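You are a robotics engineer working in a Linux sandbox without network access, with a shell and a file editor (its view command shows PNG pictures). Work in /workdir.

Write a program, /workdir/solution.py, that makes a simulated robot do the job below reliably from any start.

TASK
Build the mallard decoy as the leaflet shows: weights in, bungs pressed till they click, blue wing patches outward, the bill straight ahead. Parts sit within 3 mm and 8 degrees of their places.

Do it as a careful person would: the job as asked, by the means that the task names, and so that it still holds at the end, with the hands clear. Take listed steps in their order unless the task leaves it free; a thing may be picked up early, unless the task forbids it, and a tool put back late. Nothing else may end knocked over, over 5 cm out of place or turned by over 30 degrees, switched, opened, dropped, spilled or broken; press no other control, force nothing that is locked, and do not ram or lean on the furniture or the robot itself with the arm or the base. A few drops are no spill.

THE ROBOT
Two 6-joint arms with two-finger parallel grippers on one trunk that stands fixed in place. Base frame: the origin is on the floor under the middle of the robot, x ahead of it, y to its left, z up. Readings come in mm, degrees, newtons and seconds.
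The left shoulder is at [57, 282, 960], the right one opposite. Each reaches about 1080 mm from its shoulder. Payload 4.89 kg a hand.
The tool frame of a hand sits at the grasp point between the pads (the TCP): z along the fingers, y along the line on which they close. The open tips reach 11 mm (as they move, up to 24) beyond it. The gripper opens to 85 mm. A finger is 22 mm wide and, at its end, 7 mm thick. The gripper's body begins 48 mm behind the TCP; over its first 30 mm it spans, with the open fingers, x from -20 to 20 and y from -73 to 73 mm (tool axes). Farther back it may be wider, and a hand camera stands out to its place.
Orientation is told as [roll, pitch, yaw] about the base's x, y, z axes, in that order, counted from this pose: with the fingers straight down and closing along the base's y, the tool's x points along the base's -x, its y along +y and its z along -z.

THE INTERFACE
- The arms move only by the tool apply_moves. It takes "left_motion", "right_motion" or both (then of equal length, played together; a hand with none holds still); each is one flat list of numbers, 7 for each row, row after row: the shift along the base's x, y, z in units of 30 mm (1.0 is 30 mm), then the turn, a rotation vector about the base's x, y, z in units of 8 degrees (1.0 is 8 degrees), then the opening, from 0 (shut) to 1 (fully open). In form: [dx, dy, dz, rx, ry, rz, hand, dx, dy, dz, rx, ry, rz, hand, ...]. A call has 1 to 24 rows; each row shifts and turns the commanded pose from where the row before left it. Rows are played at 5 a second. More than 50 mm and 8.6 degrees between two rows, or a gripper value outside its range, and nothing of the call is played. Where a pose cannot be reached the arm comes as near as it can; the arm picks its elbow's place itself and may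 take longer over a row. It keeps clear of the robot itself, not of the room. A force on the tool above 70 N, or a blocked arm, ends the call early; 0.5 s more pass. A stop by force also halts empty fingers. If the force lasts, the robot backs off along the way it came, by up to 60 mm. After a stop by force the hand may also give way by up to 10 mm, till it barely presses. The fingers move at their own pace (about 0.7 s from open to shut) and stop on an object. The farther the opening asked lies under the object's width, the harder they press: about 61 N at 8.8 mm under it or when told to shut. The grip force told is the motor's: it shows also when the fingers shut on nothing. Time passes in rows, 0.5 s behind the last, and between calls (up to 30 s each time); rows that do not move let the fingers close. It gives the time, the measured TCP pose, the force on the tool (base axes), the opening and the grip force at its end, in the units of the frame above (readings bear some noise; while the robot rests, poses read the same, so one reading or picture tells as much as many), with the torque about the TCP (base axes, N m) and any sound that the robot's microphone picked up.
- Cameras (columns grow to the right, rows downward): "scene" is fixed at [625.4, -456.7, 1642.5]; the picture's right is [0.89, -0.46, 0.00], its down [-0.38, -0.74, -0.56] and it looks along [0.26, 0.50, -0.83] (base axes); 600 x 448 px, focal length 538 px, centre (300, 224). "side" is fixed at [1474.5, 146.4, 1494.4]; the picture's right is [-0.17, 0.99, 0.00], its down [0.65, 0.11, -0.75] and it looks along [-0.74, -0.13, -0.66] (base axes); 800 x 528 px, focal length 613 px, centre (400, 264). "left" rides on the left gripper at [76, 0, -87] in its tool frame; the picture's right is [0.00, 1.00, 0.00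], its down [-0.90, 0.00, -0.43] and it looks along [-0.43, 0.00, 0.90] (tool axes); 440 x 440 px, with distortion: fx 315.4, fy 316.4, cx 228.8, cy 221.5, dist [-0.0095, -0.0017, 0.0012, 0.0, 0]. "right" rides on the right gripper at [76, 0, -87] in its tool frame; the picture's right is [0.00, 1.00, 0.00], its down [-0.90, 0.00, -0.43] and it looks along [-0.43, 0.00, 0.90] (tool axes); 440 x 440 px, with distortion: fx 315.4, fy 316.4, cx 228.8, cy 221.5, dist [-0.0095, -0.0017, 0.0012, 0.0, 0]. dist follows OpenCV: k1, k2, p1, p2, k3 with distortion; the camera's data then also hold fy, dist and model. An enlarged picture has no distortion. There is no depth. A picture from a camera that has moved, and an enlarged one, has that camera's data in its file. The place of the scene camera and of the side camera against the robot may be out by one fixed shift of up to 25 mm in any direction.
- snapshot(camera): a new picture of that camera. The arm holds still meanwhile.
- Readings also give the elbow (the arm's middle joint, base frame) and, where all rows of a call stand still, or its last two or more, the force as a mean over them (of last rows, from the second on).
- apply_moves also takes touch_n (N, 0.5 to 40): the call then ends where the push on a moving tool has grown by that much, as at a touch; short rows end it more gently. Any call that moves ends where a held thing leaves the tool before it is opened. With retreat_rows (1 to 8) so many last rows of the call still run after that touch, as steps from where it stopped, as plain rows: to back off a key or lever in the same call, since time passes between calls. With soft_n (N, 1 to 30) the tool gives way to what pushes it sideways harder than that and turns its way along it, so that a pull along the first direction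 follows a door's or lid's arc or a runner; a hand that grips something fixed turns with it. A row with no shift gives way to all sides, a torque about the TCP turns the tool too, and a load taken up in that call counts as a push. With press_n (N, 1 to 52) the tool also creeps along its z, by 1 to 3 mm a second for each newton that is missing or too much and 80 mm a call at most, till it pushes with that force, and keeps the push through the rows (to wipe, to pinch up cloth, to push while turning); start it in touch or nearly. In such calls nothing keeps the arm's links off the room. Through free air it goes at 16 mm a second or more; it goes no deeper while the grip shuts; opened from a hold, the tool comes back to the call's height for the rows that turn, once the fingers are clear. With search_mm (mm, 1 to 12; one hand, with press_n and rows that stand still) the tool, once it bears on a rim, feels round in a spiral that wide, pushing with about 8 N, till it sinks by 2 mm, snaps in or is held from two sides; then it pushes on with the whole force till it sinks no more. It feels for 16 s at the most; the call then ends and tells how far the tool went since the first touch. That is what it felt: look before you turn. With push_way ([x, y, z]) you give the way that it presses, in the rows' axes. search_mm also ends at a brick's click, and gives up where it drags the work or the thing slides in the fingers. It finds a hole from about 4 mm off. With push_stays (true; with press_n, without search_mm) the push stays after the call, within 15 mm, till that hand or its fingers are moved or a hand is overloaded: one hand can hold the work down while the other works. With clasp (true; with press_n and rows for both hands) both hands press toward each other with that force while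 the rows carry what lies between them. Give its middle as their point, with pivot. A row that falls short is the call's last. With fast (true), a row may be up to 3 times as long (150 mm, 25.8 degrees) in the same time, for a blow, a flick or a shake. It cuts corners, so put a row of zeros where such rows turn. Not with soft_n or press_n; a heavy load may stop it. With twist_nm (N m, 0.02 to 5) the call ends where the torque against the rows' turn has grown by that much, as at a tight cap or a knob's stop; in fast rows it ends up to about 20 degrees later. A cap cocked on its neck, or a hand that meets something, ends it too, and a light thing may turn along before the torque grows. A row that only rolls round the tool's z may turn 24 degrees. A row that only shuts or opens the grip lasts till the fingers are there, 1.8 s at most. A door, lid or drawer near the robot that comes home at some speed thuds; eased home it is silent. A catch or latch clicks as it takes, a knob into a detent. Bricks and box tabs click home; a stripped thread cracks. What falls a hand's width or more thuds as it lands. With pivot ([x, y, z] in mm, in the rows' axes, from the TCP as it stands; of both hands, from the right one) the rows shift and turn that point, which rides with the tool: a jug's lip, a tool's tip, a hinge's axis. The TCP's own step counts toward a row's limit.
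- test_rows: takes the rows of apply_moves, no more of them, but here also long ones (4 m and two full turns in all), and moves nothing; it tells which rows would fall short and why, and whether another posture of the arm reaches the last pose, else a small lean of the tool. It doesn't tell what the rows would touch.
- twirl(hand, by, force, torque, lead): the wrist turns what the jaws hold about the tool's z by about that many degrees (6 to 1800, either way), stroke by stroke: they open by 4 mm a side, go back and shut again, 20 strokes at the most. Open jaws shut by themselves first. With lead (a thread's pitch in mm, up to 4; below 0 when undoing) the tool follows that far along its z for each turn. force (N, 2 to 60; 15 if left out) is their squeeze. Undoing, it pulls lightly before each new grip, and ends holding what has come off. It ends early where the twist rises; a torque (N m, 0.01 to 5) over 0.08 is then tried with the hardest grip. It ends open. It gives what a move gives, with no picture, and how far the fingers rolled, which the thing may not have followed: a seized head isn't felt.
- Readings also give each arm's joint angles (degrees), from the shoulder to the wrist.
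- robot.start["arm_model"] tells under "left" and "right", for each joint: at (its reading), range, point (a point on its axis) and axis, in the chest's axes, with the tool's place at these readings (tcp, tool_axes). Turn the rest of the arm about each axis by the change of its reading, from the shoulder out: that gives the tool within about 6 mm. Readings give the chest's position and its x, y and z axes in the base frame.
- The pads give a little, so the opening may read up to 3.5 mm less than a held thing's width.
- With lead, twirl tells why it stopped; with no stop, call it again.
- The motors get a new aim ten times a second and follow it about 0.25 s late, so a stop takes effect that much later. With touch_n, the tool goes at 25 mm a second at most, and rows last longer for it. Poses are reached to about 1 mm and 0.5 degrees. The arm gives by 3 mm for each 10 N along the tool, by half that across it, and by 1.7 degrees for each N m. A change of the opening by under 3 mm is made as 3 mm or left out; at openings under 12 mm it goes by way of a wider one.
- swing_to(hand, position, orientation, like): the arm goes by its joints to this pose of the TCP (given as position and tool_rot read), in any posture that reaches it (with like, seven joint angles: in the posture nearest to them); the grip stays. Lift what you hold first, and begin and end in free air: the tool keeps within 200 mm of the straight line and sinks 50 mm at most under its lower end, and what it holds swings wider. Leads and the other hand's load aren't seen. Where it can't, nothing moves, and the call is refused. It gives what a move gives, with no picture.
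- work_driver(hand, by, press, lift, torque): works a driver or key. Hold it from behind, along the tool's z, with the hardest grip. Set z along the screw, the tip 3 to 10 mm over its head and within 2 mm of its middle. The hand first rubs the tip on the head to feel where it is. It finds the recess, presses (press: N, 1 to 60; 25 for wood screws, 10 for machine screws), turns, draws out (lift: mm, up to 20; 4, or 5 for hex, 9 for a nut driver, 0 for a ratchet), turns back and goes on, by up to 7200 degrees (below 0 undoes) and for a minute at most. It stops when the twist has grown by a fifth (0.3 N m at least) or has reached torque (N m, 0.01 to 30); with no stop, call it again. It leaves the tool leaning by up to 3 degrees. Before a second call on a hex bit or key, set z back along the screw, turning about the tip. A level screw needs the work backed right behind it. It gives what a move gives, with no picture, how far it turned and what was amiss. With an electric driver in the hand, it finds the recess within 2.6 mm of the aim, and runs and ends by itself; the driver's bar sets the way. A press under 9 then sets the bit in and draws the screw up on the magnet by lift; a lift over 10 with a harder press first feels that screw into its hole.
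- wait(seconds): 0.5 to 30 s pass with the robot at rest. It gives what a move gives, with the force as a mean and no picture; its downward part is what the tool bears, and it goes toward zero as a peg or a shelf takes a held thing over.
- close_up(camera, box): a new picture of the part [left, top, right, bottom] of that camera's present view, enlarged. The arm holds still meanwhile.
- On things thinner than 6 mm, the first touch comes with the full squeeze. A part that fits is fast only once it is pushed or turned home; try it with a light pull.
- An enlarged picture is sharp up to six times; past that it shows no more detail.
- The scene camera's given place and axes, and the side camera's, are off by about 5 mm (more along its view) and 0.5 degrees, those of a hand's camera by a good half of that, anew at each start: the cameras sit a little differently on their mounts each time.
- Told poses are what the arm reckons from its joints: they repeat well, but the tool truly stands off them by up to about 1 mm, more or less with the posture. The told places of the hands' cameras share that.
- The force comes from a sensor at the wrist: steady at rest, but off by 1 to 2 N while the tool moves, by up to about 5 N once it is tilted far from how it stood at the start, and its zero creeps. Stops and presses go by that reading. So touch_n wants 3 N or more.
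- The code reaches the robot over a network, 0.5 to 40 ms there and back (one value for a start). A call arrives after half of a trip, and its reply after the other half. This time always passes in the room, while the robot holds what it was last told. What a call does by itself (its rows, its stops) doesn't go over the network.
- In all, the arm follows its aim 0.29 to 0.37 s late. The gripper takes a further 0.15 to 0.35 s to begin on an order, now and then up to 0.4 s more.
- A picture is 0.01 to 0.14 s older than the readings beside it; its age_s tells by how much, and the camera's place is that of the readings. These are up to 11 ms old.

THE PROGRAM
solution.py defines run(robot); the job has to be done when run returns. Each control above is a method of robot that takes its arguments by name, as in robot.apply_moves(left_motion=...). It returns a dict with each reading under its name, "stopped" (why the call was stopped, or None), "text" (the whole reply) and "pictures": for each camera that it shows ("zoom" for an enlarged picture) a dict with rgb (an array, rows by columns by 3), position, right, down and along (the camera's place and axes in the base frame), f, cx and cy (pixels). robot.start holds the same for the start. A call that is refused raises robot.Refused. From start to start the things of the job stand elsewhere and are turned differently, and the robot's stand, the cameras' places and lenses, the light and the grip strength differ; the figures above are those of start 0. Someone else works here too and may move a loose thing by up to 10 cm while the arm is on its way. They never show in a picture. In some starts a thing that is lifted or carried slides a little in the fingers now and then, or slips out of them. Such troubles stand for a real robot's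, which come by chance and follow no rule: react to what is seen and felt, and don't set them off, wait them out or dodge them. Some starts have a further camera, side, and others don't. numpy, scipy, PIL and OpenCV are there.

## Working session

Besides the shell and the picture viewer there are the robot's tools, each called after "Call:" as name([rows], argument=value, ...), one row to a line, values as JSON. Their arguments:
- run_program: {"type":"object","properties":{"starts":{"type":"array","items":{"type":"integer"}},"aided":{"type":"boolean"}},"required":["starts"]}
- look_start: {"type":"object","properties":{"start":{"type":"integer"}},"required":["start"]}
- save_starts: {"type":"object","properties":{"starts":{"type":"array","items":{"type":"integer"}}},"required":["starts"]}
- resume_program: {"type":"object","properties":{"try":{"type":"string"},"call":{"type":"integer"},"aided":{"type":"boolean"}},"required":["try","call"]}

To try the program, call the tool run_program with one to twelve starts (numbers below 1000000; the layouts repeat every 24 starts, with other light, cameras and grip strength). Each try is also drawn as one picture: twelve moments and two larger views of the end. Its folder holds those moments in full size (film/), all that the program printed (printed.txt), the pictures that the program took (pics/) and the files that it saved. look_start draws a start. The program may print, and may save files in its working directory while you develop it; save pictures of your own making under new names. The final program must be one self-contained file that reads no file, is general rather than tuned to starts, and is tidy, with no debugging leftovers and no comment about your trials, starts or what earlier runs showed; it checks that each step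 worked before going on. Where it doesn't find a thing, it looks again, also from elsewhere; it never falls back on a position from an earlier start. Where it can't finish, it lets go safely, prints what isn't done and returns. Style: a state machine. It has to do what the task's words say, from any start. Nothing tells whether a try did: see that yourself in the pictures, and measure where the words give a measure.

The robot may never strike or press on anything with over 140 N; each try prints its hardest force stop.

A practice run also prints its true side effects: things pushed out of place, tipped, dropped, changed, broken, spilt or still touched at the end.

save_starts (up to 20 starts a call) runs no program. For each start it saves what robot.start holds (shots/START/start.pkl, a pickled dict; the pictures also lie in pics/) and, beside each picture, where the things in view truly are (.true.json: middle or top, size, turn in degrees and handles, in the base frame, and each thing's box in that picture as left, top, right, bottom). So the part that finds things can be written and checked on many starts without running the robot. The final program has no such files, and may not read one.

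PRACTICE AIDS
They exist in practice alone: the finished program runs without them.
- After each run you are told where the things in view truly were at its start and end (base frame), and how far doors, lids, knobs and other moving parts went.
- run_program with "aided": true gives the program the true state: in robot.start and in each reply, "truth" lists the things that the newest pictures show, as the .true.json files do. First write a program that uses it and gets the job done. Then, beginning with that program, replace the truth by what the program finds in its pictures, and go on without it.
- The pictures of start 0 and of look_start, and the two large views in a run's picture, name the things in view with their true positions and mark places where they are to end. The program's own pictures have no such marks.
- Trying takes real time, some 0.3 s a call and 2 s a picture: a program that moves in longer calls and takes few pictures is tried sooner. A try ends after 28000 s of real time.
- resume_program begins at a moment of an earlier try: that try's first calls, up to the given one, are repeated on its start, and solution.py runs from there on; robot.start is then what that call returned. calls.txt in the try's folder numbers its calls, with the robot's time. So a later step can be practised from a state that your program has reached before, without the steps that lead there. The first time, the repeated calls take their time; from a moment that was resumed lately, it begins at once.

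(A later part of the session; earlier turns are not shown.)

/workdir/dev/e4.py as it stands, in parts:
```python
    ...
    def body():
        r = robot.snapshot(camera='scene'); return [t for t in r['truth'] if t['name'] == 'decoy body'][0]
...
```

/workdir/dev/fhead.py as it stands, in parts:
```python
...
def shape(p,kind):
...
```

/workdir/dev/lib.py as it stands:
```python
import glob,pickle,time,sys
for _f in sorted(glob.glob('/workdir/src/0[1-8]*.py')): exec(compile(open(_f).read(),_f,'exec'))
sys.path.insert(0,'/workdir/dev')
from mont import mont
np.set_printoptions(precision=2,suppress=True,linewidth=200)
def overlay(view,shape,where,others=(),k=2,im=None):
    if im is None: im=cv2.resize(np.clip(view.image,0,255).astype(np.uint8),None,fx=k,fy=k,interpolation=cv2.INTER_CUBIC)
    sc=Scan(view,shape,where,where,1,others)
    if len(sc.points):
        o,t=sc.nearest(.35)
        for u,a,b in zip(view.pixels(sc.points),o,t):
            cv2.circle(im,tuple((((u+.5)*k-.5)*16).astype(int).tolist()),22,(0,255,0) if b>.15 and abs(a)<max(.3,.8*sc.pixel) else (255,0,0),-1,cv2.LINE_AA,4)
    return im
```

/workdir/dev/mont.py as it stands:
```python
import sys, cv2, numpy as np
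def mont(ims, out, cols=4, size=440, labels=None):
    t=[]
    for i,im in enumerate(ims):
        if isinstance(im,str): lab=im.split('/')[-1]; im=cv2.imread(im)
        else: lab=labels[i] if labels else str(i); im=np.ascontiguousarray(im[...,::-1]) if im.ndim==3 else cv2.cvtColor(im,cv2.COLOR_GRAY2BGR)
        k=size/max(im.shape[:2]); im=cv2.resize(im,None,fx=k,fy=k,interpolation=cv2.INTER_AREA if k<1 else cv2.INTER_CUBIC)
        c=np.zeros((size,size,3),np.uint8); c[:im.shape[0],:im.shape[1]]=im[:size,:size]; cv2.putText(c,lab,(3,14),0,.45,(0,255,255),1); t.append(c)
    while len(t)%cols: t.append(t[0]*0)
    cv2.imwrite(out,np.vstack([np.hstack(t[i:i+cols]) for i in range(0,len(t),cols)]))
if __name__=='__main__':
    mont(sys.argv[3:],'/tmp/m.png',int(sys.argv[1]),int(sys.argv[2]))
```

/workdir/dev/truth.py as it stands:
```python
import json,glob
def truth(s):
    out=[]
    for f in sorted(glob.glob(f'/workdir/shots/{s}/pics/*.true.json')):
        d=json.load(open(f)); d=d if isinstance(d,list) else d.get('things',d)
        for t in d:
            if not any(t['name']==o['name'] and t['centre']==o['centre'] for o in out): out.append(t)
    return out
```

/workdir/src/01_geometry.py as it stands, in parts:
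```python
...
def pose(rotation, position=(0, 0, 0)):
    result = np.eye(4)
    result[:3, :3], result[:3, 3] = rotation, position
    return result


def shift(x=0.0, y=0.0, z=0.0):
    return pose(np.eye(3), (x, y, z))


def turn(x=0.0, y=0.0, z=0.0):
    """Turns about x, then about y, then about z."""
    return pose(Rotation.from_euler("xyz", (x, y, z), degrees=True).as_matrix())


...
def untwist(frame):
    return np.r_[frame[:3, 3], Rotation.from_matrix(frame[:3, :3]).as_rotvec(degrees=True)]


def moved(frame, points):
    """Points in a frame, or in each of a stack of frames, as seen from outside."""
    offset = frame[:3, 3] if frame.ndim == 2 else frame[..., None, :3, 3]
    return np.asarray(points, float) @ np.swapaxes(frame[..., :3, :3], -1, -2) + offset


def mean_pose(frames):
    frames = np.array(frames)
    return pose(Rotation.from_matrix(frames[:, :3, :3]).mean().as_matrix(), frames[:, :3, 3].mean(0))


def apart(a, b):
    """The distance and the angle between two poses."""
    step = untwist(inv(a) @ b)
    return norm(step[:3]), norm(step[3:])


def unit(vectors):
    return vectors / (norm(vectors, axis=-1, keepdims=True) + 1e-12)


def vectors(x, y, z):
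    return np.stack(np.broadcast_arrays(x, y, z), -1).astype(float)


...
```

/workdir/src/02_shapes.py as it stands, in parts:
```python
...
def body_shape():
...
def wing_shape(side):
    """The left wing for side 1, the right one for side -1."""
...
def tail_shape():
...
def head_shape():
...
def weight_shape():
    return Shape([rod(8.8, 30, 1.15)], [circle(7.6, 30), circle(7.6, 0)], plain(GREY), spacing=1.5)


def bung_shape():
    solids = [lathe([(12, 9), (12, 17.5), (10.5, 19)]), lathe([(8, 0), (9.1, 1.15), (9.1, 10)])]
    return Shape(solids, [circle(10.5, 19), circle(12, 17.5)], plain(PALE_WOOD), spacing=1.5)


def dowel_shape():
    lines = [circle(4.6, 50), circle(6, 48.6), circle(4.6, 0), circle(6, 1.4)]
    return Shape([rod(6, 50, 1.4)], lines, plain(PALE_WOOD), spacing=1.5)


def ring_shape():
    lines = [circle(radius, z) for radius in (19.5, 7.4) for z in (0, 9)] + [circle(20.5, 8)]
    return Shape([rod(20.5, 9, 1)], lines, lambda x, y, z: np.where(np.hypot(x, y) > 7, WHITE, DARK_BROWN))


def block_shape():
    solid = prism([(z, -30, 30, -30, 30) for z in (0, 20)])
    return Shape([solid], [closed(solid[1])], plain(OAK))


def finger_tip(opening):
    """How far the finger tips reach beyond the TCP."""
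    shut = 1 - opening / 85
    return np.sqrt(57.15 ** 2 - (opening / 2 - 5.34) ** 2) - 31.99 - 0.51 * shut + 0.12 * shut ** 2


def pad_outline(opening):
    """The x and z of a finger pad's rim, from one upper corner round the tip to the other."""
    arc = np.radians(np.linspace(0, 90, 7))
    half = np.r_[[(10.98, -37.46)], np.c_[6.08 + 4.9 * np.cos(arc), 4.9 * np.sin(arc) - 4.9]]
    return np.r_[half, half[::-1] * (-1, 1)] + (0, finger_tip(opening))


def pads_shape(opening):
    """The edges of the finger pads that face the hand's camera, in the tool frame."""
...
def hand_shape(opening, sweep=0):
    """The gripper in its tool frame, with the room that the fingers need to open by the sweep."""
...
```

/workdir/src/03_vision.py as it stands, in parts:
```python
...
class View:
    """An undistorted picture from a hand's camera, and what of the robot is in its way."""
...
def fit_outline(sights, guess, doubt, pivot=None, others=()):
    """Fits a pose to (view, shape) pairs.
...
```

View /tmp/m.png

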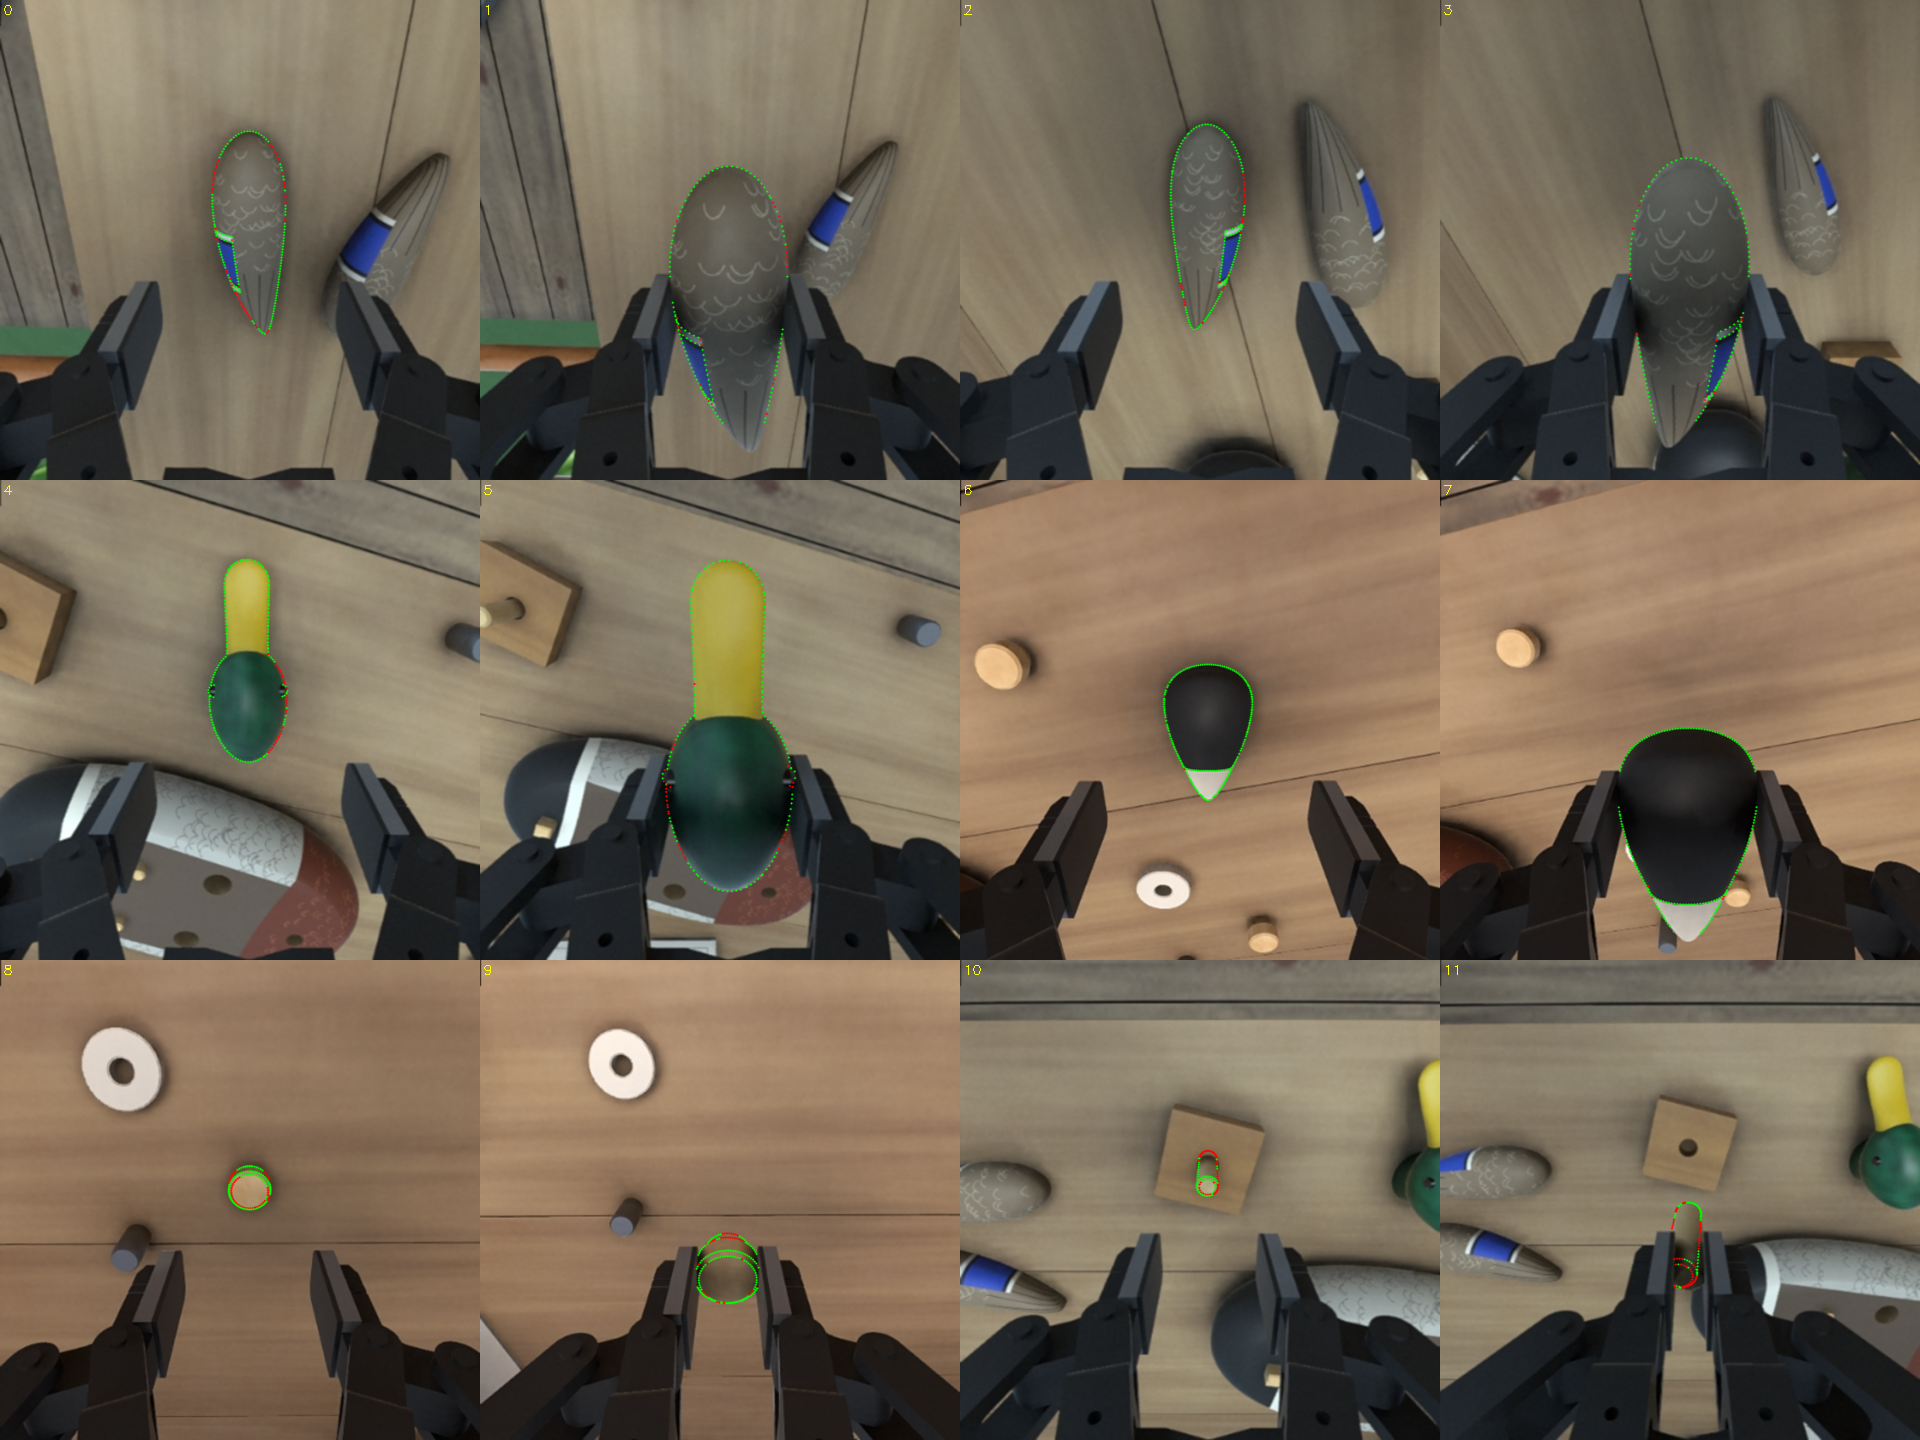

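```bash
cd /workdir/src; cat > 02b_job.py <<'E'


# ---------------------------------------------------------------------------------- the job

@dataclass(eq=False)
class Kind:
    """A kind of thing and, for a part, how it is held."""
    name: str
    shape: Shape
    is_round: bool = False
    width: float = 0.0          # between the pads
    pinch: tuple = (0, 0, 0)    # the point between the pads
    floor: float = 0.0          # the fingers stay above this height
    skew: float = 0.0           # the pads close along y turned by this angle


BODY = Kind("body", body_shape())
BLOCK = Kind("dowel block", block_shape())
WEIGHT = Kind("weight", weight_shape(), True, 17.6, (0, 0, 25), 17)
BUNG = Kind("bung", bung_shape(), True, 24, (0, 0, 14.5), 9.5)
TAIL = Kind("tail", tail_shape(), False, 50, (-2.5, 0, 7.5), 2)
LEFT_WING = Kind("left wing", wing_shape(1), False, 41.2, (-4, 0, 8.8), 2, 1.3)
RIGHT_WING = Kind("right wing", wing_shape(-1), False, 41.2, (-4, 0, 8.8), 2, -1.3)
DOWEL = Kind("dowel", dowel_shape(), True, 12, (0, 0, 42), 32)
RING = Kind("ring", ring_shape(), True, 41, (0, 0, 5.5), 1.8)
HEAD = Kind("head", head_shape(), False, 44.4, (8.5, 0, 34), 22)


@dataclass(eq=False)
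class Step:
    """A part and its seat on the body; the heights are those of the part's underside."""
    kind: Kind
    place: tuple
    meets: float        # here it meets the rim or the peg
    let_go: float       # here the fingers let go of it
    home: float         # here it ends

    def seat(self, height=None):
        return shift(*self.place, self.home if height is None else height)


STEPS = ([Step(WEIGHT, bore, DECK, DECK - 14, DECK - 40) for bore in BORES]
         + [Step(BUNG, bore, DECK, DECK - 6, DECK - 9) for bore in BORES]
         + [Step(TAIL, (TAIL_X, 0), DECK + 10, DECK, DECK),
            Step(LEFT_WING, BORES[0], DECK + 10, DECK, DECK),
            Step(RIGHT_WING, BORES[1], DECK + 10, DECK, DECK),
            Step(DOWEL, (NECK_X, 0), DECK, DECK - 22, DECK - 22),
            Step(RING, (NECK_X, 0), DECK + 28, DECK, DECK),
            Step(HEAD, (NECK_X, 0), DECK + 28, DECK + 9, DECK + 9)])


@dataclass(eq=False)
class Thing:
    kind: Kind
    pose: np.ndarray

    def points(self):
        return moved(self.pose, self.kind.shape.points)

    def middle(self):
        return moved(self.pose, self.kind.shape.middle)
E
cat > 05_arm.py <<'E'


# ---------------------------------------------------------------------------------- the arms

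SHOULDER = np.array([60.0, 420.0, 960.0])
SIDESTEP, UPPER_ARM, FOREARM, WRIST, HAND = 134.0, 425.0, 392.0, 100.0, 242.0
STRETCH = 809.0
JOINT_RANGE = np.array([(-165, -85, 5, -55, 15, -170), (165, 105, 155, 262, 165, 170)])
FULLY_OPEN = 85.0
UP = np.array([0.0, 0.0, 1.0])


class Arm:
    """One arm: its kinematics, its last readings and its camera."""

    def __init__(self, robot, name):
        self.robot, self.name, self.side = robot, name, 1 if name == "left" else -1
        self.shoulder = SHOULDER * (1, self.side, 1)
        self.told_mount = self.mount = NOMINAL_MOUNT
        self.read(robot.start)
        self.order = min(self.opening, FULLY_OPEN)

    def read(self, reply):
        self.reply, self.stopped = reply, reply["stopped"]
        self.pose = shift(*reply[f"{self.name}_position"]) @ turn(*reply[f"{self.name}_tool_rot"]) @ FINGERS_DOWN
        self.opening = reply[f"{self.name}_grip_width"]
        self.force = np.array(reply[f"{self.name}_ft_force"])

    def joints(self, tools):
        """The six joint angles for tool poses, and how far the two long links have to stretch."""
        x, y, z, position = np.moveaxis(tools[..., :3, :], -1, 0)
        wrist = position - HAND * z - self.shoulder
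        out = np.sqrt(np.maximum(wrist[..., 0] ** 2 + wrist[..., 1] ** 2 - SIDESTEP ** 2, 1))
        swing = np.arctan2(wrist[..., 1], wrist[..., 0]) + self.side * np.arctan2(SIDESTEP, out)
        ahead, aside = vectors(np.cos(swing), np.sin(swing), 0), vectors(-np.sin(swing), np.cos(swing), 0)
        link = unit(np.cross(z, aside))
        link_out, link_up = np.sum(link * ahead, -1), link[..., 2]
        out, high = out - WRIST * link_out, wrist[..., 2] - WRIST * link_up
        stretch = np.hypot(out, high)
        elbow = np.arccos(np.clip((stretch ** 2 - UPPER_ARM ** 2 - FOREARM ** 2) / (2 * UPPER_ARM * FOREARM), -1, 1))
        lift = np.arctan2(out, high) - np.arctan2(FOREARM * np.sin(elbow), UPPER_ARM + FOREARM * np.cos(elbow))
        nod = lift + elbow + np.pi / 2 - np.arctan2(link_out, link_up)
        lean = np.pi / 2 + self.side * np.arcsin(np.clip(np.sum(z * aside, -1), -1, 1))
        roll = -self.side * np.arctan2(np.sum(y * link, -1), -np.sum(x * link, -1))
        return np.degrees(np.stack([-self.side * swing, lift, elbow, nod, lean, roll], -1)), stretch

    def tool_at(self, joints):
        swing, lift, elbow, nod, lean, roll = joints
        return (shift(*self.shoulder) @ turn(z=-self.side * swing) @ shift(y=-self.side * SIDESTEP)
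                @ turn(y=lift) @ shift(z=UPPER_ARM) @ turn(y=elbow) @ shift(z=FOREARM)
                @ turn(y=-nod) @ shift(x=WRIST) @ turn(x=self.side * (lean - 90)) @ FINGERS_DOWN
                @ turn(z=-self.side * roll) @ shift(z=HAND))

    def strain(self, tools):
        """A cost that grows toward the limits of the arm and is infinite beyond them."""
        joints, stretch = self.joints(tools)
        inside = np.all((joints > JOINT_RANGE[0]) & (joints < JOINT_RANGE[1]), -1) & (stretch < STRETCH)
        cost = (np.maximum(stretch - STRETCH + 30, 0) / 22) ** 2 + (np.maximum(np.abs(joints[..., 5]) - 150, 0) / 15) ** 2
        return np.where(inside, cost, np.inf)

    def move(self, *poses, opening=None, rest=1, pace=40.0, **guard):
        """Moves on straight lines through the poses; tells whether it got to the end."""
        self.order = self.order if opening is None else float(np.clip(opening, 0, FULLY_OPEN))
        steps, last = [], self.pose
        for goal in poses:
            step = np.r_[goal[:3, 3] - last[:3, 3], untwist(goal @ inv(last))[3:]]
            count = int(max(norm(step[:3]) / pace, norm(step[3:]) / 8)) + 1
            steps += [step / count / (30, 30, 30, 8, 8, 8)] * count
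            last = goal
        rows = [[*step, self.order / FULLY_OPEN] for step in steps + [np.zeros(6)] * rest]
        for first in range(0, len(rows), 24):
            motion = np.ravel(rows[first:first + 24]).tolist()
            self.read(self.robot.apply_moves(**{f"{self.name}_motion": motion}, **guard))
            if self.stopped:
                return False
        return True

    def picture(self, box):
        reply = self.robot.close_up(camera=self.name, box=[int(round(edge)) for edge in box])
        picture = reply["pictures"]["zoom"]
        axes = np.transpose([picture["right"], picture["down"], picture["along"]])
        return picture, pose(Rotation.from_matrix(axes).as_matrix(), picture["position"])

    def box_around(self, points):
        """The square of the camera's picture that holds the points."""
        lens = self.robot.start["pictures"][self.name]
        size = lens["rgb"].shape[0]
        local = moved(inv(self.pose @ self.mount), points)
        pixels = local[:, :2] / np.maximum(local[:, 2:], 1) * lens["f"] + (lens["cx"], lens["cy"])
        low, high = np.clip(pixels.min(0), 0, size), np.clip(pixels.max(0), 0, size)
        half = np.clip((high - low).max() / 2, size / 10, size / 2)
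        middle = np.clip((low + high) / 2, half, size - half)
        return [*(middle - half), *(middle + half)]

    def look(self, points=None, margin=8.0):
        """A view of the points, enlarged as far as they allow, or of all that the camera sees."""
        size = self.robot.start["pictures"][self.name]["rgb"].shape[0]
        box = [0, 0, size, size]
        if points is not None:
            box = self.box_around(np.concatenate([points + step for step in margin * np.r_[np.eye(3), -np.eye(3)]]))
        picture, told = self.picture(box)
        self.pose = mean_pose([self.pose, told @ inv(self.told_mount)])
        return View(picture, self.pose @ self.mount, [(hand_shape(round(self.opening)), self.pose)])

    def calibrate(self):
        """Finds how the camera truly sits on the gripper, from the finger pads in its pictures."""
        pictures, mounts = [], []
        for opening, sides in ((10, [0]), (42, [-1, 1]), (FULLY_OPEN, [-1, 1])):
            self.move(opening=opening, rest=3)
            for side in sides:
                middle = np.array([0, side * (self.opening / 2 + 3), finger_tip(self.opening) - 14])
                picture, told = self.picture(self.box_around(moved(self.pose, middle + 28 * np.r_[np.eye(3), -np.eye(3)])))
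                pictures.append((picture, pads_shape(self.opening)))
                mounts.append(inv(self.pose) @ told)
        self.told_mount = mean_pose(mounts)
        sights = [(View(picture, self.told_mount), pads) for picture, pads in pictures]
        fit = fit_outline(sights, np.eye(4), (2.5, 2.5, 2.5, 0.15, 0.15, 0.15), self.told_mount)
        self.mount = inv(fit.pose) @ self.told_mount
        return fit.support > 0.6
E
cat > /tmp/a.py <<'E'
exec(open('/workdir/dev/lib.py').read())
class R: start=pickle.load(open('/workdir/shots/0/start.pkl','rb'))
for h in ('left','right'):
    a=Arm(R,h); q,_=a.joints(a.pose); print(q,R.start[h+'_joint angles'])
    T=shift(800,50,850)@turn(20,-25,70)@FINGERS_DOWN; print(apart(a.tool_at(a.joints(T)[0]),T))
E
python3 /tmp/a.py
```

```text
[  1.36   5.84  94.87 100.81  90.     1.36] [1.4, 5.9, 0.0, 94.8, 100.7, 90.0, 1.4]
(np.float64(17.030304528252817), np.float64(1.1175686480786661e-14))
[ 0.02 -1.63 99.24 97.61 90.    0.02] [0.0, -1.6, 0.0, 99.2, 97.6, 90.0, 0.0]
(np.float64(1.1711688113725047e-10), np.float64(2.2601937978313388e-14))
```

```bash
cd /workdir/src; sed -i 's/(0, 0, 14.5), 9.5)/(0, 0, 14.5), 10.5)/' 02b_job.py
cat > 06_planner.py <<'E'


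# ---------------------------------------------------------------------------------- planning

MAP_CORNER, MAP_SIZE = np.array([450.0, -800.0]), (900, 1600)    # in cells of 1 mm
PICK_SWEEP, RELEASE_SWEEP = 16, 6    # the fingers open so much wider than the part
APPROACH = 50.0                      # the last stretch down is straight


def cells(points):
    index = np.clip(np.rint(points[..., :2] - MAP_CORNER), 0, np.array(MAP_SIZE) - 1).astype(int)
    return index[..., 0], index[..., 1]


def disc(radius):
    return cv2.getStructuringElement(cv2.MORPH_ELLIPSE, (2 * radius + 1,) * 2)


def hand_points(opening, sweep=0):
    return np.r_[hand_shape(round(opening), sweep).points, CAMERA_HOUSING.points]


class Relief:
    """How high things stand over each spot of the table, widened a little and widened much."""

    def __init__(self, ground, things):
        heights = ground.copy()
        for thing in things:
            points = thing.points()
            np.maximum.at(heights, cells(points), points[:, 2].astype(np.float32))
        self.tight, self.roomy = cv2.dilate(heights, disc(3)), cv2.dilate(heights, disc(9))

    def crowding(self, tools, points):
        """A cost for hands that stand close to something; infinite for those that touch it."""
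        margin = 1.2 + 0.07 * (points[:, 2].max() - points[:, 2])
        costs = []
        for first in range(0, len(tools), 100):
            spread = moved(tools[first:first + 100], points)
            at, heights = cells(spread), spread[..., 2] - margin
            costs.append(np.select([np.any(heights < self.tight[at], 1), np.any(heights < self.roomy[at], 1)],
                                   [np.inf, 1.5], 0))
        return np.concatenate(costs) if costs else np.zeros(0)


def pad_points(opening):
    x, z = pad_outline(opening).T
    return np.concatenate([vectors(x, side * (opening / 2 + depth), z) for side in (1, -1) for depth in (0, 6.7)])


def leaning_tools(pinch, opening, floor, headings, rolls=(0,)):
    """Tool poses about a point that reach down to the floor, and a cost for their leaning."""
    tools, costs = [], []
    for heading in headings:
        for pitch in range(-45, 46, 5):
            for roll in rolls:
                tool = shift(*pinch) @ turn(roll, pitch, heading) @ FINGERS_DOWN @ shift(x=np.clip(pitch / 8, -4, 4))
                lowest = moved(tool, pad_points(opening))[:, 2].min()
                tools.append(tool @ shift(z=(floor - lowest) / tool[2, 2]))
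                costs.append((pitch / 20) ** 2 + (roll / 3.5) ** 2)
    return np.array(tools), np.array(costs)


@lru_cache(maxsize=None)
def grips(kind):
    """The ways to hold a kind of part, as tool poses in its frame, with their costs."""
    if kind.is_round:
        return leaning_tools(kind.pinch, kind.width, kind.floor, [0])
    return leaning_tools(kind.pinch, kind.width, kind.floor, [kind.skew, kind.skew + 180], range(-15, 16, 5))


def spins(count):
    return np.array([turn(z=angle) for angle in np.arange(count) * 360 / count])


def likenesses(kind):
    """The turns that leave a kind of part as it was."""
    return spins(24 if kind.is_round else 1)


def stance_costs(arms, tools, checks):
    """For each arm, what it costs to come down to each tool pose; checks are (relief, hand points)."""
    flat = tools.reshape(-1, 4, 4)
    costs = np.array([arm.strain(flat) + arm.strain(shift(z=APPROACH) @ flat) for arm in arms])
    for relief, points in checks:
        possible = np.isfinite(costs).any(0)
        costs[:, possible] += relief.crowding(flat[possible], points)
    return costs.reshape(len(arms), *tools.shape[:-2])


@dataclass
class Plan:
    """An arm takes a part with a grip and brings it to the goal: its seat, or a spot to regrip it."""
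    arm: Arm
    part: Thing
    grip: np.ndarray
    goal: np.ndarray
    final: bool
    cost: float


class World:
    """What is known of the table."""

    def __init__(self, table):
        self.table = table
        self.ground = np.full(MAP_SIZE, table, np.float32)    # the table and what must stay on it
        self.body = None
        self.loose = []
        self.seated = {}    # for each step that is done, its part's pose on the body

    def things(self, without=None):
        fitted = [Thing(step.kind, self.body.pose @ where) for step, where in self.seated.items()] if self.body else []
        return [thing for thing in [self.body] + self.loose + fitted if thing and thing is not without]

    def blockers(self, without=None):
        return [(thing.kind.shape, thing.pose) for thing in self.things(without)]

    def relief(self, without=None):
        return Relief(self.ground, self.things(without))

    def ceiling(self):
        """Above this height the hand and its load travel freely."""
        return max([self.table + 75] + [thing.points()[:, 2].max() for thing in self.things()]) + 25

    def free_spots(self, part):
        """Upright poses on the clearest spots of the table that both arms reach."""
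        clear = cv2.distanceTransform((self.relief(part).tight < self.table + 1).astype(np.uint8), cv2.DIST_L2, 3)
        grid = vectors(*np.meshgrid(np.arange(690, 931, 20), np.arange(-300, 301, 20)), self.table).reshape(-1, 3)
        room = clear[cells(grid)] - part.kind.shape.radius
        liking = np.minimum(room, 50) - np.abs(grid[:, 1]) / 12 - np.abs(grid[:, 0] - 740) / 12
        spots = []
        for index in np.argsort(-liking):
            if room[index] > 12 and len(spots) < 5 and all(norm(grid[index] - spot) > 70 for spot in spots):
                spots.append(grid[index])
        centred = shift(*-part.kind.shape.middle[:2])
        return np.array([shift(*spot) @ spin @ centred for spot in spots for spin in spins(12)]).reshape(-1, 4, 4)


def plan_transfer(world, arms, part, step, holding=None):
    """The cheapest way to bring a part to its seat, or None.  A part in the hand comes with
    holding = (arm, grip)."""
    kind, relief = part.kind, world.relief(part)
    tools, costs = grips(kind)
    releasing = [(relief, hand_points(kind.width, RELEASE_SWEEP))]
    picking = [(relief, hand_points(kind.width, PICK_SWEEP))]
    seats = world.body.pose @ step.seat(step.let_go) @ likenesses(kind)
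    to_seat = stance_costs(arms, seats[:, None] @ tools, releasing)

    if holding:
        held = holding[1][None]
        starts = part.pose[None]
        taking = np.array([[[0.0 if arm is holding[0] else np.inf]] for arm in arms])
        direct = stance_costs(arms, seats[:, None] @ held, releasing)
    else:
        held, direct = tools, to_seat
        starts = part.pose @ likenesses(kind)
        around_part = (Relief(world.ground - 10, [part]), hand_points(kind.width + PICK_SWEEP))
        taking = stance_costs(arms, starts[:, None] @ tools, picking + [around_part]) + costs

    def cheapest(goals, giving, final):
        total = taking.min(1)[:, None] + giving
        arm, goal, grip = np.unravel_index(total.argmin(), total.shape)
        start = starts[taking[arm, :, grip].argmin()]
        spin = inv(part.pose) @ start
        return Plan(arms[arm], part, spin @ held[grip], goals[goal] @ inv(spin), final, total.min())

    plans = [cheapest(seats, direct + (0 if holding else costs), True)]
    spots = world.free_spots(part) if plans[0].cost > 9 else []
    if len(spots):
        again = stance_costs(arms, spots[:, None] @ tools, picking) + costs
        onward = (again + (to_seat.min(1) + costs)[:, None]).min((0, 2)) + 7
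        plans.append(cheapest(spots, stance_costs(arms, spots[:, None] @ held, picking) + onward[:, None], False))
    best = min(plans, key=lambda plan: plan.cost)
    return best if np.isfinite(best.cost) else None
E
cat > /workdir/dev/aid.py <<'E'
NAMES={'decoy body':(BODY,(0,0,0)),'dowel block':(BLOCK,(0,0,0)),'ballast weight':(WEIGHT,(0,0,0)),'wooden bung':(BUNG,(0,0,0)),'decoy tail':(TAIL,(17.7,0,0)),'left wing':(LEFT_WING,(26.92,.33,0)),'right wing':(RIGHT_WING,(26.92,-.33,0)),'neck dowel':(DOWEL,(0,0,0)),'neck ring':(RING,(0,0,0)),'decoy head':(HEAD,(-30,0,0))}
def true_things(truth):
    out=[]
    for t in truth:
        if t['name'] in NAMES:
            k,o=NAMES[t['name']]; out.append(Thing(k,shift(t['centre'][0],t['centre'][1],t['foot_top_z'][0])@turn(z=t['yaw'])@shift(*o)))
    return out
def true_leaflet(truth,ground):
    for t in truth:
        if t['name']=='decoy leaflet':
            P=vectors(*np.meshgrid(np.arange(MAP_SIZE[0])+MAP_CORNER[0],np.arange(MAP_SIZE[1])+MAP_CORNER[1],indexing='ij'),0)
            L=moved(inv(shift(*t['centre'][:2])@turn(z=t['yaw']+90)),P.reshape(-1,3)).reshape(P.shape)
            ground+=np.where(np.abs(L[...,1])<205,np.clip((L[...,0]+85)*2.7,0,270),0).astype(np.float32)
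E
cat > /tmp/a.py <<'E'
exec(open('/workdir/dev/lib.py').read()); exec(open('/workdir/dev/aid.py').read())
from truth import truth
class R: start=pickle.load(open('/workdir/shots/0/start.pkl','rb'))
arms=[Arm(R,h) for h in ('left','right')]
print([t for t in truth(0) if 'leaf' in t['name']])
for s in range(20):
    t0=time.time(); w=World(740.); th=true_things(truth(s)); w.body=[t for t in th if t.kind is BODY][0]; w.loose=[t for t in th if t.kind is not BODY]; true_leaflet(truth(s),w.ground); line=f'{s:2d} '
    for st in STEPS:
        for it in range(3):
            ps=[p for p in (plan_transfer(w,arms,t,st) for t in w.loose if t.kind is st.kind) if p]
            if not ps: line+=f'{st.kind.name}:NONE '; break
            p=min(ps,key=lambda p:p.cost); g=p.grip
            line+=f"{'' if p.final else 'via '}{p.arm.name[0]}{np.degrees(np.arcsin(g[2,0])):.0f}/{abs(np.degrees(np.arcsin(g[2,1]))):.0f}({p.cost:.0f}) "
            if p.final: w.loose.remove(p.part); break
            p.part.pose=p.goal
        w.seated[st]=st.seat(); line+='| '
    print(line,round(time.time()-t0),flush=True)
E
python3 /tmp/a.py
```

```text
[]
 0 l-0/0(2) | l-0/0(2) | l-0/0(2) | l-15/0(3) | l5/0(2) | l-0/0(3) | via r-0/0(10) l-10/0(4) | l-0/0(2) | l-0/0(2) | via r-30/13(32) l-0/0(2) |  21
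 1 r-10/0(2) | r-15/0(3) | r-10/0(2) | r-0/0(2) | via l-10/0(13) r-25/0(6) | r-20/0(6) | r-0/0(3) | r-0/0(2) | r-0/0(2) | r-0/0(2) |  12
 2 l-5/0(2) | l-0/0(2) | l-5/0(2) | l-0/0(2) | l-0/0(2) | via r-0/0(11) l-10/0(4) | via r-5/0(10) l-0/0(3) | l-10/0(2) | l-20/0(4) | via r-40/0(14) l-15/0(3) |  28
 3 r-10/0(2) | r-0/0(2) | r-10/0(2) | l-5/0(2) | l-0/0(2) | r20/0(6) | r-0/0(3) | r-0/0(2) | l-20/0(4) | head:NONE |  13
 4 r-15/0(3) | r-20/0(4) | r-15/0(3) | l-25/0(5) | l-30/0(6) | via r-0/0(19) l40/0(12) | r-0/0(4) | r-10/0(2) | r-10/0(2) | r-15/5(9) |  27
 5 l-10/0(2) | l-15/0(3) | l-10/0(2) | l-10/0(2) | l15/0(4) | r15/0(5) | r-0/0(3) | r-0/0(2) | r-5/0(2) | r-0/0(2) |  4
 6 l-0/0(2) | l-10/0(2) | l-0/0(2) | l-10/0(2) | l25/0(7) | l20/0(5) | via r-0/0(15) l-25/0(8) | l-5/0(2) | l-0/0(2) | via r-5/0(9) l-0/0(2) |  21
 7 l-5/0(2) | l-0/0(2) | l-5/0(2) | l-0/0(2) | tail:NONE | l5/0(5) | r-15/0(5) | l-10/0(2) | l-10/0(2) | r-25/0(5) |  12
 8 l-0/0(2) | l-15/0(3) | l-0/0(2) | l-20/0(4) | l10/0(2) | r-15/0(4) | l10/0(6) | l-0/0(2) | l-0/0(2) | via r-10/0(9) l-0/0(2) |  12
 9 r-0/0(2) | l-15/0(3) | r-0/0(2) | l-15/0(3) | r20/0(4) | r-0/0(3) | r-5/0(3) | l-5/0(2) | l-5/0(2) | r15/0(3) |  4
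10 l-10/0(2) | l-20/0(4) | l-10/0(2) | l-20/0(4) | via l-0/0(11) r-15/0(4) | r25/0(7) | via r-0/0(24) l40/4(17) | l-10/0(2) | l-10/0(2) | l-20/0(5) |  29
11 l-0/0(2) | l-5/0(2) | l-0/0(2) | l-5/0(2) | l-0/0(2) | l-15/0(4) | r-10/0(4) | l-15/0(3) | l-15/0(3) | r-40/0(10) |  12
12 l-15/0(3) | l-0/0(2) | l-15/0(3) | l-0/0(2) | l10/5(7) | r-35/0(11) | r25/0(6) | l-10/0(2) | l-10/0(2) | via r-15/0(10) r-15/0(3) |  20
13 l-20/0(4) | l-10/0(2) | l-20/0(4) | l-10/0(2) | via l-0/0(34) l-40/8(27) | r-45/0(17) | r25/0(7) | r-15/0(3) | l-20/0(4) | r20/0(4) |  29
14 l-0/0(2) | l-25/0(5) | l-0/0(2) | l-30/0(6) | l-15/0(3) | r-0/0(3) | r-5/0(3) | r-0/0(2) | l-0/0(2) | r15/0(3) |  3
15 l5/0(2) | l-40/0(10) | l5/0(2) | l-15/0(3) | via l-5/0(16) l35/0(9) | via r-0/0(10) l5/0(3) | l-25/0(7) | l5/0(2) | l-0/0(2) | via r-0/0(9) l-0/0(2) |  29
16 r-15/0(3) | r5/0(2) | r-15/0(3) | r5/0(2) | via l15/0(15) r30/0(7) | r25/0(7) | r5/0(3) | r-0/0(2) | r-20/0(4) | r-0/0(2) |  9
17 r-15/0(3) | l-10/0(2) | r-15/0(3) | r-0/0(2) | l-15/0(3) | l40/0(13) | r-0/0(3) | r-10/0(2) | l-30/0(7) | r-40/4(16) |  17
18 r-15/0(3) | r10/0(2) | r-15/0(3) | l-15/0(3) | via l-0/0(15) r-35/0(8) | r15/0(5) | r5/0(3) | r-0/0(2) | l-25/0(5) | r10/0(3) |  13
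19 r-15/0(3) | l-5/0(2) | r-15/0(3) | l-5/0(2) | l-0/0(2) | l-25/0(7) | r5/0(3) | r-5/0(2) | ring:NONE | head:NONE |  14
```

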